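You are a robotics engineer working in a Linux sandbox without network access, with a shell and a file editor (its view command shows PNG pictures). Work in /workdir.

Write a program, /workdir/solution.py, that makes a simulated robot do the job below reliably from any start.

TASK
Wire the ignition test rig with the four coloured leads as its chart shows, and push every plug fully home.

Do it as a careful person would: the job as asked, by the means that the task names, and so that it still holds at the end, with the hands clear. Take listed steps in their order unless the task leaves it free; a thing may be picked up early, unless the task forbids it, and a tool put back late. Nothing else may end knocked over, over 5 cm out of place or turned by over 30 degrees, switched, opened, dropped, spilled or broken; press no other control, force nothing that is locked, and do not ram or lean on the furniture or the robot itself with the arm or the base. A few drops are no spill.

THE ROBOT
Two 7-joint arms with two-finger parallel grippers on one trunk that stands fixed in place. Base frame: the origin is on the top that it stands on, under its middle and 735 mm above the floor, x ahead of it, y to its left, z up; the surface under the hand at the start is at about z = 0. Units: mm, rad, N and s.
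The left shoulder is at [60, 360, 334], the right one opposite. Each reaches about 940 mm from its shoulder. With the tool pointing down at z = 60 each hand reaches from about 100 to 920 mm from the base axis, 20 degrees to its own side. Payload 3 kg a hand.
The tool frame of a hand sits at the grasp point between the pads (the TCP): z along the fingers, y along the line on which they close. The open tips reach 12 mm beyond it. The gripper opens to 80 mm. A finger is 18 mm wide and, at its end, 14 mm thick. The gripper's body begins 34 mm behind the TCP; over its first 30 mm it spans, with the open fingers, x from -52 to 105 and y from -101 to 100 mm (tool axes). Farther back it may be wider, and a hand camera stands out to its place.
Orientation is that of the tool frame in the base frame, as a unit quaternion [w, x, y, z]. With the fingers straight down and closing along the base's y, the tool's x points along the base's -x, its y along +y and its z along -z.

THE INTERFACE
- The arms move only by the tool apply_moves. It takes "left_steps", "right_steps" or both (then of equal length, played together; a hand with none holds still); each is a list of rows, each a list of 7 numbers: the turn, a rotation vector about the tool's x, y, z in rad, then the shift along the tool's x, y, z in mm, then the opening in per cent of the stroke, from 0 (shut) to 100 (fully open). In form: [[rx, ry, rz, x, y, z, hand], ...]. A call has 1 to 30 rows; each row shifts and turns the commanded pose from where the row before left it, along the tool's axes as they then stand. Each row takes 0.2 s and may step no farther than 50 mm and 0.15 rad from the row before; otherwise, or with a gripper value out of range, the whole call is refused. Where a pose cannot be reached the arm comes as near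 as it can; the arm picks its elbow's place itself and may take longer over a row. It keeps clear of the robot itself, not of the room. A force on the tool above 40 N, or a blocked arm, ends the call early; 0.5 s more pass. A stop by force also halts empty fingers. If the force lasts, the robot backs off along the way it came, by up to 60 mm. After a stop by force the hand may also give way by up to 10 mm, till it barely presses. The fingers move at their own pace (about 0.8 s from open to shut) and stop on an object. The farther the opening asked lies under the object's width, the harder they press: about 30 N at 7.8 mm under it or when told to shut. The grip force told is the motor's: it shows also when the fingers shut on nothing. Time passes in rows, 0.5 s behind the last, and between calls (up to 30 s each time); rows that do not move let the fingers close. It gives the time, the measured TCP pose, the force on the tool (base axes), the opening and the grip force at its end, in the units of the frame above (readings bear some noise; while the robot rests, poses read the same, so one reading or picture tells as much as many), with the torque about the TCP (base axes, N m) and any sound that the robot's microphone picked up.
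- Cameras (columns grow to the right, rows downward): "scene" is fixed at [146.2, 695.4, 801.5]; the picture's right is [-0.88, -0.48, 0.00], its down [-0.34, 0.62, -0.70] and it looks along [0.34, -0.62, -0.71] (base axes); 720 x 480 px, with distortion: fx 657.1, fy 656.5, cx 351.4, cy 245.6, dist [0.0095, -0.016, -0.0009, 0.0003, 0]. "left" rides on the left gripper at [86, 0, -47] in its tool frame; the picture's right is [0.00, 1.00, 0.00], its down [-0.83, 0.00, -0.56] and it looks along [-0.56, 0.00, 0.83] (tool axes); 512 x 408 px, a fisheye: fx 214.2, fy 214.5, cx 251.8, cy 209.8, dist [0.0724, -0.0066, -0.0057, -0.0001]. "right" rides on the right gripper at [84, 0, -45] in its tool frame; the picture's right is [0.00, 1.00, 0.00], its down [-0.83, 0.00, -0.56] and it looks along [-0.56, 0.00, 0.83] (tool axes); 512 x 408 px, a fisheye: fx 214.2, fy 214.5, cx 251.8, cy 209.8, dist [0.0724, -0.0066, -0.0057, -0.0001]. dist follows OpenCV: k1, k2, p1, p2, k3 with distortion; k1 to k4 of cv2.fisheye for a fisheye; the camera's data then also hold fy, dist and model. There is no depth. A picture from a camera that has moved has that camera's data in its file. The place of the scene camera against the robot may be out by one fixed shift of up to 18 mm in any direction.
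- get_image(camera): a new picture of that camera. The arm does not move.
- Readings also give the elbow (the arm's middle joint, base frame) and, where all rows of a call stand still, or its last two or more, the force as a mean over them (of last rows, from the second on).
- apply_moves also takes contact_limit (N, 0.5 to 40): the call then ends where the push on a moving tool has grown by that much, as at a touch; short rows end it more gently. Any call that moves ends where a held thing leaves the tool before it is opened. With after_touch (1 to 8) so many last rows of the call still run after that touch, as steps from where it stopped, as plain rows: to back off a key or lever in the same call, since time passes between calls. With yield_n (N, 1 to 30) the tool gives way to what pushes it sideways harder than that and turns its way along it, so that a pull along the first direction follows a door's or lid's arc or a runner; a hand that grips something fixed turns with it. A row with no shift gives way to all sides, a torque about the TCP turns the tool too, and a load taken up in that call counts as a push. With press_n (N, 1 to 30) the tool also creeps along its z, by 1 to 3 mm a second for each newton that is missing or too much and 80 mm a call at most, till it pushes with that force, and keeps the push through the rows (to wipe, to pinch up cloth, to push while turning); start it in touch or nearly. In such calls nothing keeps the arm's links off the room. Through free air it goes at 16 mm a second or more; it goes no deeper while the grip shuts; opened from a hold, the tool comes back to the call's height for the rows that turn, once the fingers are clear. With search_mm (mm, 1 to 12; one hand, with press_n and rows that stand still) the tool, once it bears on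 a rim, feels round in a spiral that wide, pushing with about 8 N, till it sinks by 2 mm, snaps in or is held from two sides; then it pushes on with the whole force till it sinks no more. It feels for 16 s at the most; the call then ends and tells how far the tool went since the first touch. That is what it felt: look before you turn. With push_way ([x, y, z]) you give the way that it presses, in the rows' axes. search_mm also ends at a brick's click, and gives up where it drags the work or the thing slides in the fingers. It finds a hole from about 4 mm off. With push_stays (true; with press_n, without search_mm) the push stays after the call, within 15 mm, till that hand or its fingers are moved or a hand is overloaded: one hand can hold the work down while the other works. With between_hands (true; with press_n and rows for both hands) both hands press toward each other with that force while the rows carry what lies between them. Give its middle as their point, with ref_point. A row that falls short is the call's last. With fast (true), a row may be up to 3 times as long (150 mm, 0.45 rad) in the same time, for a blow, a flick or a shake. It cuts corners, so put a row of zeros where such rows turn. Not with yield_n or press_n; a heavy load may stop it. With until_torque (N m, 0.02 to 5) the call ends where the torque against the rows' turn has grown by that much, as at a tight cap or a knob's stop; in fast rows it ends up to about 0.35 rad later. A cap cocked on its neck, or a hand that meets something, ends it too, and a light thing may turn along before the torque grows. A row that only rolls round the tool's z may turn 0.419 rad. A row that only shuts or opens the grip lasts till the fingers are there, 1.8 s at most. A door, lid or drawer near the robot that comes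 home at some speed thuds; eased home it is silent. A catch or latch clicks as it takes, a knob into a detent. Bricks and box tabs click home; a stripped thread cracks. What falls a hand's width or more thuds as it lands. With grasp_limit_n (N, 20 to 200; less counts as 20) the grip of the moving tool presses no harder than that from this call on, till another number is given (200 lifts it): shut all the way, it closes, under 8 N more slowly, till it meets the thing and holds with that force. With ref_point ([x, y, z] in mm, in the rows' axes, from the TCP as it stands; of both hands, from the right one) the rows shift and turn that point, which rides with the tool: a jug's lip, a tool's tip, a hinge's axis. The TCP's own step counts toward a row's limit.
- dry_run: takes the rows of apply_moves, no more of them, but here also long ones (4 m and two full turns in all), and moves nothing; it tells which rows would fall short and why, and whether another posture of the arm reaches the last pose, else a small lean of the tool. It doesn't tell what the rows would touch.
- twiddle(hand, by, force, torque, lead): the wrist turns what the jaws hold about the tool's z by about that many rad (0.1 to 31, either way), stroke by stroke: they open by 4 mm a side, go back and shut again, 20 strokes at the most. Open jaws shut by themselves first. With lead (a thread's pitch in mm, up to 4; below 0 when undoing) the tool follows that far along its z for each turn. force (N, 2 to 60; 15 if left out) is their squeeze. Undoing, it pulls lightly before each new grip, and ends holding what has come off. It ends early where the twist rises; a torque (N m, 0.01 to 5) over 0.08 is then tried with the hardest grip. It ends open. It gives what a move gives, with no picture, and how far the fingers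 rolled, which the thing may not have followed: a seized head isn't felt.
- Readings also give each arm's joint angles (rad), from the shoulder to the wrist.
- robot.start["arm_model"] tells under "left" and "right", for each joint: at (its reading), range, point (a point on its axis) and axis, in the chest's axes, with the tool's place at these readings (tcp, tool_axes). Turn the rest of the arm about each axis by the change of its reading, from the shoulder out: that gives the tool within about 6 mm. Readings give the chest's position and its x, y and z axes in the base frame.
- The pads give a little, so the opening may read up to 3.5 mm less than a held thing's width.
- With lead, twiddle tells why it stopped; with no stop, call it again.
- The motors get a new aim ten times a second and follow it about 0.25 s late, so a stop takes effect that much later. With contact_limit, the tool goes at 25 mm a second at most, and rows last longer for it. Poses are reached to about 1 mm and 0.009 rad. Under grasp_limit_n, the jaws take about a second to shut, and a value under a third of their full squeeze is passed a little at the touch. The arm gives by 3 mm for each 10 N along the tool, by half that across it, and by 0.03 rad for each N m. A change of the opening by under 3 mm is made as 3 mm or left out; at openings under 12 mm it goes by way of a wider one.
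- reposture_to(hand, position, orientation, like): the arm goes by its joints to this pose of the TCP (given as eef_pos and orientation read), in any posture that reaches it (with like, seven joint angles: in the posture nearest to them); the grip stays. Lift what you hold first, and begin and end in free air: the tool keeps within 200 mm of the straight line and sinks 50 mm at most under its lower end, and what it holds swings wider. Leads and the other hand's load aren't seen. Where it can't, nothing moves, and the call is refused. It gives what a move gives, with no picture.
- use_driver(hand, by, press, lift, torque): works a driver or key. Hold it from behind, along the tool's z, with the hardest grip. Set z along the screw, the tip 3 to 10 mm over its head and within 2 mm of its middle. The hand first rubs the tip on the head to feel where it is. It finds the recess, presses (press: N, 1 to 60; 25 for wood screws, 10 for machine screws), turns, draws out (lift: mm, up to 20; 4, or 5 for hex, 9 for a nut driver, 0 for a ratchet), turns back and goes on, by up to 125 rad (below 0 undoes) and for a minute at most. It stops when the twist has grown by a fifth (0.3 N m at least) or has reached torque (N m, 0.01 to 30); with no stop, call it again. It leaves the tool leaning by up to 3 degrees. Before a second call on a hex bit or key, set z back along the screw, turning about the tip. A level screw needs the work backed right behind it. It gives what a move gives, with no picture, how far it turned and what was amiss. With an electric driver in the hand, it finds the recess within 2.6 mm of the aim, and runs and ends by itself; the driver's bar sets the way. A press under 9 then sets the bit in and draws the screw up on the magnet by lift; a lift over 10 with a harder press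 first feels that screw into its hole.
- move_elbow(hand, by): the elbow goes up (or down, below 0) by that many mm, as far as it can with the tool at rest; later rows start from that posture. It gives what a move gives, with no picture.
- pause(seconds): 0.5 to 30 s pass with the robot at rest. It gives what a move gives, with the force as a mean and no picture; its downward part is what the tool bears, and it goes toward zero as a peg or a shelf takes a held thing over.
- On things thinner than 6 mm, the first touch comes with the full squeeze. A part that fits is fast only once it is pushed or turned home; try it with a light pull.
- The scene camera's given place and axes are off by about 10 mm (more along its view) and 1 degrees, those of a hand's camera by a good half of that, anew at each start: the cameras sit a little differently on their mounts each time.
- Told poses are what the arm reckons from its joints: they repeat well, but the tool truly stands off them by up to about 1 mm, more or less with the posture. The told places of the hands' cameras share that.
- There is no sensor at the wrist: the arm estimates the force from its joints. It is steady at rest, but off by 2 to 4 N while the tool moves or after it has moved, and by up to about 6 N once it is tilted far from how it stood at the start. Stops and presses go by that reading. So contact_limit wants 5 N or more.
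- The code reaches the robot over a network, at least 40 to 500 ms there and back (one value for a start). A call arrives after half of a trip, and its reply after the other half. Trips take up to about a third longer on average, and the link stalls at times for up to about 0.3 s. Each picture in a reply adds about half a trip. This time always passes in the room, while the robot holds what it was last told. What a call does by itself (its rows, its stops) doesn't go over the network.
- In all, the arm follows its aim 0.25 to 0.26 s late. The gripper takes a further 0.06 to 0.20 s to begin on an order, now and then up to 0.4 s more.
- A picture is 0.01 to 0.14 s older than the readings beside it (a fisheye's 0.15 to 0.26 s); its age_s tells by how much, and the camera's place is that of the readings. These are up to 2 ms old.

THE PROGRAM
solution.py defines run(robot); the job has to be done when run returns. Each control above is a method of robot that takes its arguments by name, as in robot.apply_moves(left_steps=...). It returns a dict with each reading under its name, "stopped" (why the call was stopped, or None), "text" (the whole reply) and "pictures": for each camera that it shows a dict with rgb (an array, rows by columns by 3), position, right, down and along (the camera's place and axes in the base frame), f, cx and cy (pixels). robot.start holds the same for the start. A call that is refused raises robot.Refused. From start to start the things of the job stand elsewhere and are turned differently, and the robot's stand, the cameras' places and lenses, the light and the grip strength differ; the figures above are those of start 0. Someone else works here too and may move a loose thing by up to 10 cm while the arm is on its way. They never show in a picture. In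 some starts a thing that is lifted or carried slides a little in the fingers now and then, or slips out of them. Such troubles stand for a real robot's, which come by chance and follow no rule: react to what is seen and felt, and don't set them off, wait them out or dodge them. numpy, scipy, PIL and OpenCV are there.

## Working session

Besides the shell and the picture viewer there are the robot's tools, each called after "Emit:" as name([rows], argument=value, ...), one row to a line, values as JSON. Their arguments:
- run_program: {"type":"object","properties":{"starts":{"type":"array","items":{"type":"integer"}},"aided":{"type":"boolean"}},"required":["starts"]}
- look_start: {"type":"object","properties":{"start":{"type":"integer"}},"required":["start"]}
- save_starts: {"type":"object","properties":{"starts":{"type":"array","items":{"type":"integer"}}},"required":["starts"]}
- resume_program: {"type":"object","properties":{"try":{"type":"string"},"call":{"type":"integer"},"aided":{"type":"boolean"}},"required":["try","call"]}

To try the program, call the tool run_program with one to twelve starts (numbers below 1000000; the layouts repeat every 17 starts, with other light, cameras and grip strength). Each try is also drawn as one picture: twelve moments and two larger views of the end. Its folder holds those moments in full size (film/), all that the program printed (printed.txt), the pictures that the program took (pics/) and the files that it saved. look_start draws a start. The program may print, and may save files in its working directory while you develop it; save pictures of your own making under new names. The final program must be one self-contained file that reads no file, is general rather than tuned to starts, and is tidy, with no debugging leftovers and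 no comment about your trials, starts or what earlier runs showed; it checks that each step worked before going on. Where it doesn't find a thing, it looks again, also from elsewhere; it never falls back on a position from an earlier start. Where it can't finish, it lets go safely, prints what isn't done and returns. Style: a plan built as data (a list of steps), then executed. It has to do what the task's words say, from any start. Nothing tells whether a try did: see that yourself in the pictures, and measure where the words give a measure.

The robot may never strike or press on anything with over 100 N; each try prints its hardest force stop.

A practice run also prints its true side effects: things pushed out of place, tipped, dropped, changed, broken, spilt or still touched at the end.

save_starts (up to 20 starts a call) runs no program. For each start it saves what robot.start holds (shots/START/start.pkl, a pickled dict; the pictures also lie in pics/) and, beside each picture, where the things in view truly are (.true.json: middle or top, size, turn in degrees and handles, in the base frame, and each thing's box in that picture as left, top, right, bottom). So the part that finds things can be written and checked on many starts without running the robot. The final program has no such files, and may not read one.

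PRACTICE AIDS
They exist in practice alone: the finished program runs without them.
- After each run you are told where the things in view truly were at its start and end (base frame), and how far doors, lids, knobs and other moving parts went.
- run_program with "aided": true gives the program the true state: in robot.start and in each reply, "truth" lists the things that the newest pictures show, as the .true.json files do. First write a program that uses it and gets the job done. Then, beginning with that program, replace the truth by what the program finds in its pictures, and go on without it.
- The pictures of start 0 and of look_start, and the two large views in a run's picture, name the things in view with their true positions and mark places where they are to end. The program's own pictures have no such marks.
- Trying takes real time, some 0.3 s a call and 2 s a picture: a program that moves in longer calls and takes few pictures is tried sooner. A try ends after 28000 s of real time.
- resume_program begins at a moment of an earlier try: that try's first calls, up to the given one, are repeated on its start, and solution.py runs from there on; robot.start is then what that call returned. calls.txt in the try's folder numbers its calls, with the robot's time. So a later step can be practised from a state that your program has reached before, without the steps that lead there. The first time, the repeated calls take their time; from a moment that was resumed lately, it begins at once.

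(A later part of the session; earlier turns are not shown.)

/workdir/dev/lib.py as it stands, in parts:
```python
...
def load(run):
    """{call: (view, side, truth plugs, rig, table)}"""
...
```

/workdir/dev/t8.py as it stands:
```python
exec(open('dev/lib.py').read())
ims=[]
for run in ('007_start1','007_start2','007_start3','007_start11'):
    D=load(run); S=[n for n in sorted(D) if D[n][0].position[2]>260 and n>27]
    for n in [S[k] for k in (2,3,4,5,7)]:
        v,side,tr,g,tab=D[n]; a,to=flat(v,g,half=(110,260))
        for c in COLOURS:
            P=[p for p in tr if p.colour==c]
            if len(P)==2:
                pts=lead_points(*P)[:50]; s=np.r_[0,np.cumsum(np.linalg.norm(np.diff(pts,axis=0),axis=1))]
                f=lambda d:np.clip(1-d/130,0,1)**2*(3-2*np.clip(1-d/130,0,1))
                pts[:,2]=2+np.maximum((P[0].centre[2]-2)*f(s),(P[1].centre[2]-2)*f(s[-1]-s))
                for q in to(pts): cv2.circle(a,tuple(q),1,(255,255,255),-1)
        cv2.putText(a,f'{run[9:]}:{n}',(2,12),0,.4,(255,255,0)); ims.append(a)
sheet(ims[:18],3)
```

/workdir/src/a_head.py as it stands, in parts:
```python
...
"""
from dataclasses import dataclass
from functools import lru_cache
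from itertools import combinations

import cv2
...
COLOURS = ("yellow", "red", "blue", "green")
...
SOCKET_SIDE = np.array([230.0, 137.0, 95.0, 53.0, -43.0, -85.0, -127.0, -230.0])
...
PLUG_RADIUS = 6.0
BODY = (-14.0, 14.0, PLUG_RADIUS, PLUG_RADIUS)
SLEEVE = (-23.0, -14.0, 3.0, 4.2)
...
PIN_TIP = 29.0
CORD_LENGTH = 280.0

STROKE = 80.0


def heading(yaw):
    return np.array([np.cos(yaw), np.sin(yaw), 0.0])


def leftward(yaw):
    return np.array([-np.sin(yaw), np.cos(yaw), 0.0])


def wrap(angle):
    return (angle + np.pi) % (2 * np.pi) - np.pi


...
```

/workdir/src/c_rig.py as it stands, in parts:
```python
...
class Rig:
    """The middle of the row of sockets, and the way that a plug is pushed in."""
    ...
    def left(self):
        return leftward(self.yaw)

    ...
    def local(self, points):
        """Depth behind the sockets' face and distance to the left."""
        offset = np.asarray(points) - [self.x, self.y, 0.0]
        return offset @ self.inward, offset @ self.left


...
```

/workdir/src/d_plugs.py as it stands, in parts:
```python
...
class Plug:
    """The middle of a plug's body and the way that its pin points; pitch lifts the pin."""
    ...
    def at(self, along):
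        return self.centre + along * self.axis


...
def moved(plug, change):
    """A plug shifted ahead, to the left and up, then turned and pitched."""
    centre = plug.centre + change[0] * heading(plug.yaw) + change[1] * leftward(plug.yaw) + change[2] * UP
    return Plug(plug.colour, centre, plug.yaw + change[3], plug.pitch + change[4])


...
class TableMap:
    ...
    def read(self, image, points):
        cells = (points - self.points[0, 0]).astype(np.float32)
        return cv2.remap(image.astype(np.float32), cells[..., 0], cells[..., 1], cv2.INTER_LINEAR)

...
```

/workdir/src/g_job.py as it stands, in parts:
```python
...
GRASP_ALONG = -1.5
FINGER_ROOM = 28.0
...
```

View /workdir/pics/m.png

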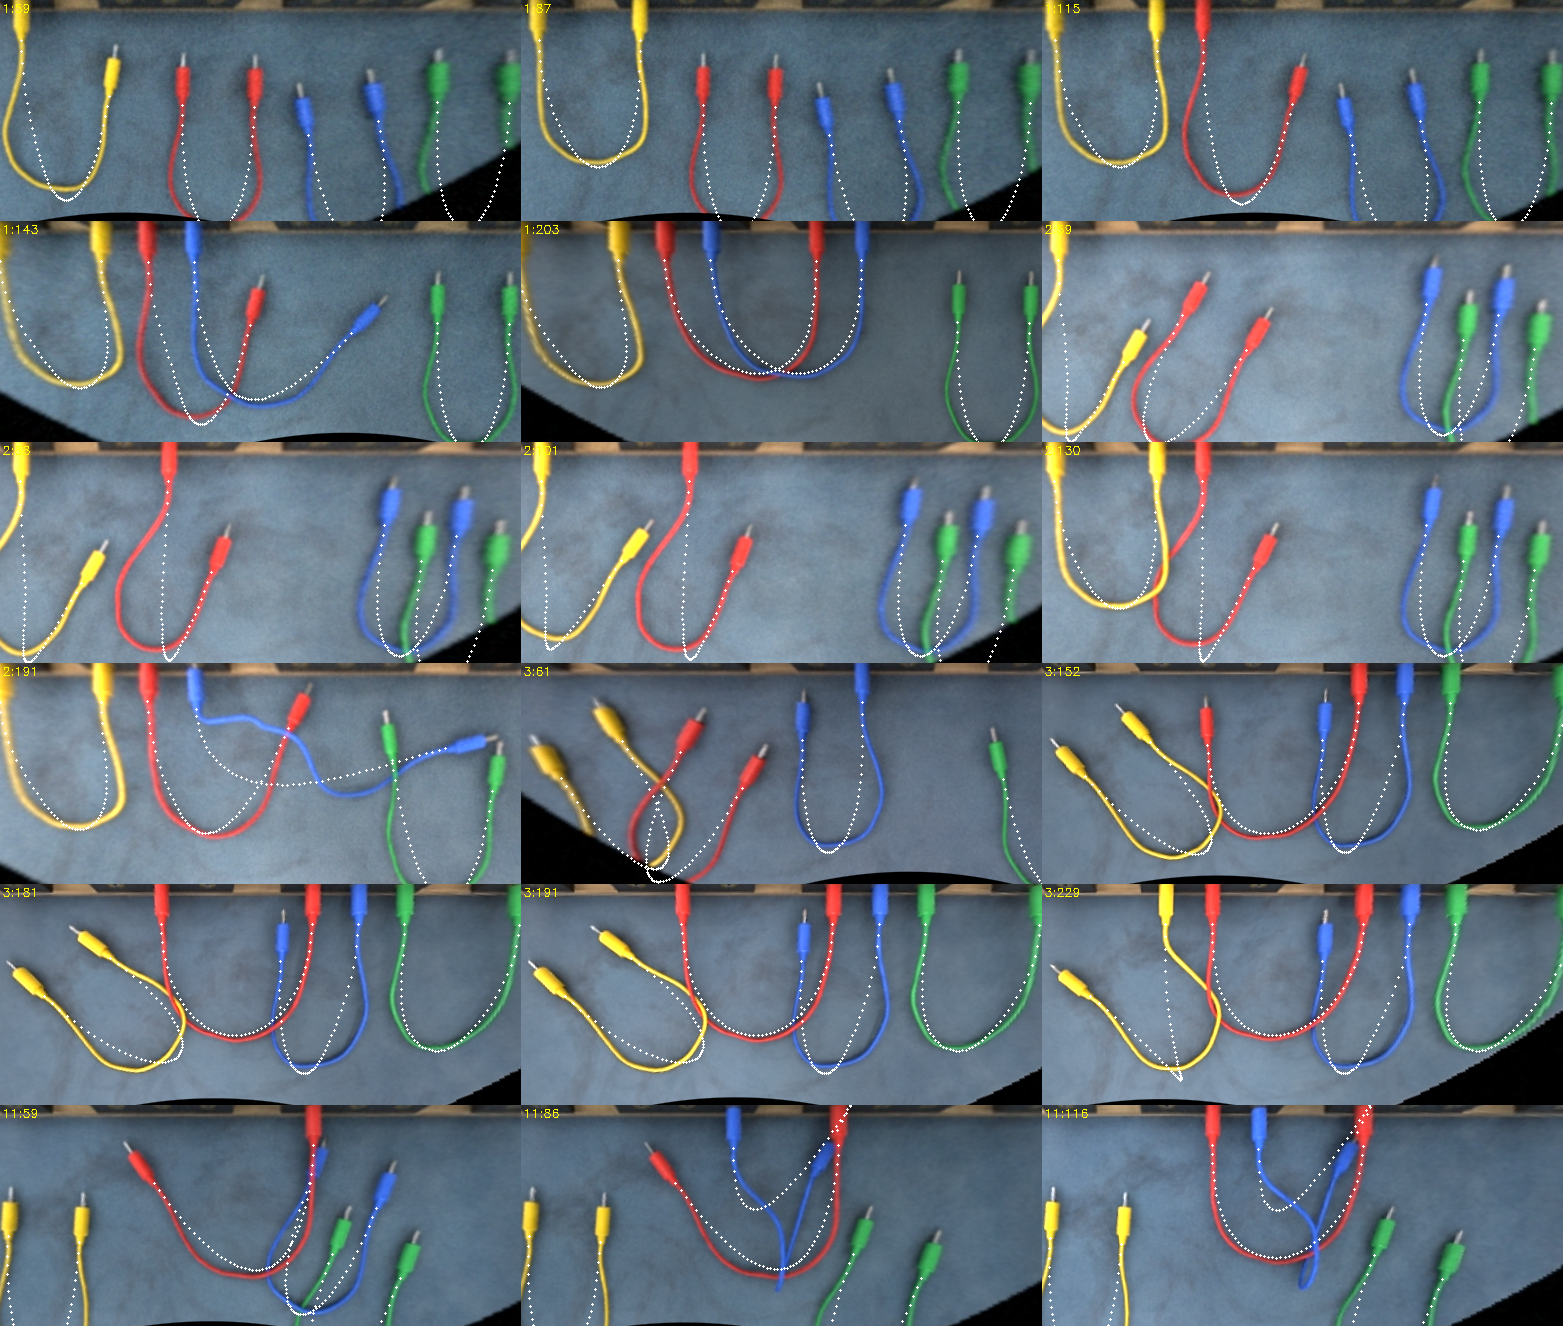

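```bash
cd /workdir && cat > src/f_order.py <<'E'
# ---------------------------------------------------------------- the order of the moves

LYING, WIRED = 0, 1  # a plug's state in a plan; higher numbers stand for the spots where it may be set aside
ASIDE_DEPTH = -60.0
ASIDE_COST = 0.4
SPLAY = 0.008  # rad by which a loose plug swings out for each mm that the lead's other plug is drawn away from it


def seated(rig, colour, socket):
    """A plug that is home in a socket."""
    return Plug(colour, rig.socket(socket) - BODY[1] * rig.inward, rig.yaw)


def plug_points(plug):
    return np.array([plug.at(along) + aside * leftward(plug.yaw) for along in (-12, -4, 4, 12) for aside in (-4, 4)]
                    + [plug.at(along) for along in (-20, 20, 28)])


def cord_points(left, right):
    """The cord from a lead's left plug to its right one, bent as little as its length allows."""
    start, end = left.at(SLEEVE[0]), right.at(SLEEVE[0])
    share = (np.arange(48) + 0.5) / 48
    even = left.yaw + np.pi + share * (np.pi + wrap(right.yaw - left.yaw))
    waves = np.sin(np.pi * share[:, None] * np.arange(1, 6)) / np.arange(1, 6)
    bends = np.zeros(5)
    for _ in range(12):
        links = np.array([np.cos(even + waves @ bends), np.sin(even + waves @ bends)]) * CORD_LENGTH / len(share)
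        slope = np.array([-links[1], links[0]]) @ waves
        wanted = (end - start)[:2] - links.sum(axis=1) + slope @ bends
        bends += 0.6 * (slope.T @ np.linalg.solve(slope @ slope.T + 20 * np.eye(2), wanted) - bends)
    heights = np.interp(share, [0.05, 0.45, 0.55, 0.95], [start[2], 2.0, 2.0, end[2]])
    return np.column_stack([start[:2] + np.cumsum(links.T, axis=0), heights])


def room_beside(place, points, half_span):
    """How far points keep from fingers of that half span that come down on a place; below 0 they are in the way."""
    offsets = points - place.centre
    return np.maximum(np.abs(offsets @ heading(place.yaw) - GRASP_ALONG) - FINGER_WIDTH / 2 - 2,
                      np.abs(offsets @ leftward(place.yaw)) - half_span).min(initial=50.0)


def room_over(plug, points):
    """How far points keep from lying across a plug's body and pin."""
    offsets = points - plug.centre
    along = offsets @ heading(plug.yaw)
    return np.max([BODY[0] - 2 - along, along - PIN_TIP, np.abs(offsets @ leftward(plug.yaw)) - 7], axis=0).min(initial=50.0)


def hindrance(plug, points):
    """The cost of taking or laying down a plug among these points; the fingers are thicker higher up."""
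    room = min(room_over(plug, points), room_beside(plug, points, FINGER_ROOM / 2 + FINGER_THICKNESS + 0.3 * points[:, 2]))
    return np.logaddexp(0.0, -room / 4.0)


def plan_moves(rig, chart, lying, wired, aside_costs):
    """The moves that wire the loose plugs while no cord comes to lie on a plug that still waits.

    lying gives for each socket its loose plug. A move is (socket, spot to set its plug aside on, or None to wire it).
    """
    leads = [ends for ends in (tuple(s for s, own in enumerate(chart) if own == colour) for colour in COLOURS)
             if all(end in lying or end in wired for end in ends)]
    lead_of = {end: ends for ends in leads for end in ends}
    places = {socket: [lying.get(socket), seated(rig, chart[socket], socket)]
              + [Plug(chart[socket], rig.at(ASIDE_DEPTH, SOCKET_SIDE[socket] + shift, PLUG_RADIUS), rig.yaw)
                 for shift in range(-56, 57, 14)] for socket in lead_of}
    first = tuple(LYING if socket in lying and socket in lead_of else WIRED for socket in range(len(chart)))

    def spacing(ends, states):
        return (places[ends[0]][states[0]].centre - places[ends[1]][states[1]].centre) @ rig.left

    @lru_cache(maxsize=None)
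    def shape(ends, states):
        """A lead's two plugs, all points along it, and the cost of its being crossed over or drawn out."""
        swing = np.clip(SPLAY * (spacing(ends, states) - spacing(ends, [first[end] for end in ends])), -0.4, 1.2)
        plugs = [moved(places[end][state], [0, 0, 0, sign * swing * (state == LYING), 0])
                 for end, state, sign in zip(ends, states, (1, -1))]
        strain = (np.logaddexp(0.0, (35 - spacing(ends, states)) / 8.0)
                  + (max(0.0, np.linalg.norm(plugs[0].centre - plugs[1].centre) - 150) / 90) ** 2)
        return plugs, np.vstack([cord_points(*plugs), *map(plug_points, plugs)]), strain

    @lru_cache(maxsize=None)
    def hindered(socket, own_states, ends, states):
        plugs, end = shape(lead_of[socket], own_states)[0], lead_of[socket].index(socket)
        return hindrance(plugs[end], plug_points(plugs[1 - end]) if socket in ends else shape(ends, states)[1])

    def handling(socket, state):
        own_states = tuple(state[end] for end in lead_of[socket])
        return sum(hindered(socket, own_states, ends, (state[ends[0]], state[ends[1]])) for ends in leads)

    queue, done = [(0.0, 0.0, first, ())], set()
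    while True:
        _, cost, state, moves = heapq.heappop(queue)
        loose = [socket for socket, own in enumerate(state) if own != WIRED]
        if not loose:
            return [(socket, None if to == WIRED else places[socket][to]) for socket, to in moves]
        if state in done:
            continue
        done.add(state)
        may_set_aside = len(done) < 4000
        for rank, socket in enumerate(loose):
            taken = cost + handling(socket, state) + 0.002 * rank
            for to in range(WIRED, len(places[socket]) if state[socket] == LYING and may_set_aside else WIRED + 1):
                after = (*state[:socket], to, *state[socket + 1:])
                states = tuple(after[end] for end in lead_of[socket])
                total = taken + shape(lead_of[socket], states)[2]
                if to != WIRED:
                    total += handling(socket, after) + aside_costs[socket] + 0.1 * (WIRED not in states)
                heapq.heappush(queue, (total + 0.02 * (len(loose) - (to == WIRED)), total, after, (*moves, (socket, to))))


E
python3 - <<'E'
s=open('/workdir/src/a_head.py').read()
s=s.replace("from dataclasses import dataclass\n","import heapq\nfrom dataclasses import dataclass\n").replace("from itertools import combinations\n","")
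s=s.replace("CORD_LENGTH = 280.0\n\nSTROKE = 80.0\n","CORD_LENGTH = 278.0\n\nSTROKE, FINGER_WIDTH, FINGER_THICKNESS = 80.0, 18.0, 14.0\nFINGER_ROOM = 22.0  # the opening with which the fingers come down round a plug\nGRASP_ALONG = -1.5\n")
open('/workdir/src/a_head.py','w').write(s)
s=open('/workdir/dev/t8.py').read()
a=s.index("                pts=lead"); b=s.index("                for q in to")
s=s[:a]+"                pts=cord_points(*sorted(P,key=lambda p:-p.centre[1]))\n"+s[b:]
s=s.replace("ims[:18]","[ims[i] for i in (0,2,3,4,6,8,11,13,14,15)][:9]")
open('/workdir/dev/t8.py','w').write(s)
E
cat > dev/t7.py <<'E'
exec(open('dev/lib.py').read())
RIG={0:(415,45),1:(415,45),2:(415,45),3:(415,-5),4:(415,45),5:(415,-5),6:(365,45),8:(415,45),10:(415,45),11:(415,-55),12:(415,-55),14:(365,-5),15:(415,45),7:(415,45),9:(415,45),13:(415,45),16:(415,45)}
for s in range(17):
    T={}
    for f in glob.glob(f'shots/{s}/pics/*.true.json'):
        for t in json.load(open(f))['things']:
            if 'plug' in t['name']: T[(t['name'],tuple(t['centre']))]=t
    g=Rig(*RIG[s],0)
    chart='yellow yellow red blue red blue green green'.split(); places={}
    for c in COLOURS:
        P=sorted([Plug(c,np.array(t['centre'])-3*heading(np.radians(t['yaw']+90)),np.radians(t['yaw']+90)) for t in T.values() if t['name'].startswith(c)],key=lambda p:-p.centre[1])
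        places.update(zip([i for i in range(8) if chart[i]==c],P))
    pops=[]; hp=heapq.heappop
    class H: heappush=staticmethod(heapq.heappush); heappop=staticmethod(lambda q:(pops.append(r:=hp(q)),r)[1])
    import heapq as real; heapq=H
    t=time.time(); M=plan_moves(g,chart,places,set(),[ASIDE_COST]*8); heapq=real
    print(s,' '.join(f"{k}"+('' if p is None else f"@{g.local(p.centre)[1]:.0f}") for k,p in M),f'cost {pops[-1][1]:.2f} pops {len(pops)} {time.time()-t:.1f}s')
E
python3 dev/t8.py; python3 dev/t7.py
```

```text
0 2 1 0 3 4 5 6 7 cost 0.37 pops 356 0.2s
1 0 1 2 3 4 5 6 7 cost 0.25 pops 293 0.2s
2 4 2 1 0 3@11 5 6 7 3 cost 1.30 pops 8674 1.3s
3 2 1 0 5@-127 4@-71 3 4 5 6 7 cost 1.34 pops 89065 1.8s
4 0 2 4@-1 1 3 5 6 7 4 cost 0.76 pops 4531 0.7s
5 2 0 3 4 1 5 6 7 cost 0.37 pops 551 0.2s
6 0 2 4@-1 3 5 6 7 4 1 cost 0.76 pops 2929 0.6s
7 0 2 4@-1 1 3 5 6 7 4 cost 0.80 pops 2773 0.6s
8 2 1 0 4@-1 3 5 6 7 4 cost 0.77 pops 6760 0.9s
9 5 7 4 3 2 1 0 6 cost 0.42 pops 686 0.2s
10 3@11 5 6 7 4 2 1 0 3 cost 0.79 pops 4417 0.8s
11 4@-1 2 1 0 3 7 5@-43 6 5 4 cost 1.74 pops 65359 2.3s
12 0 2 1 4@-1 3 5 6 7 4 cost 0.80 pops 7571 0.9s
13 2 0 4@13 3 4 5 6 7 1 cost 1.30 pops 45460 1.7s
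14 5 6 7 4 2 1 0 3 cost 0.30 pops 111 0.1s
15 2 0 4@-1 3 5 6 7 4 1 cost 0.70 pops 3067 0.5s
16 0 2 1 4@13 3 4 5 6 7 cost 1.10 pops 20752 1.4s
```

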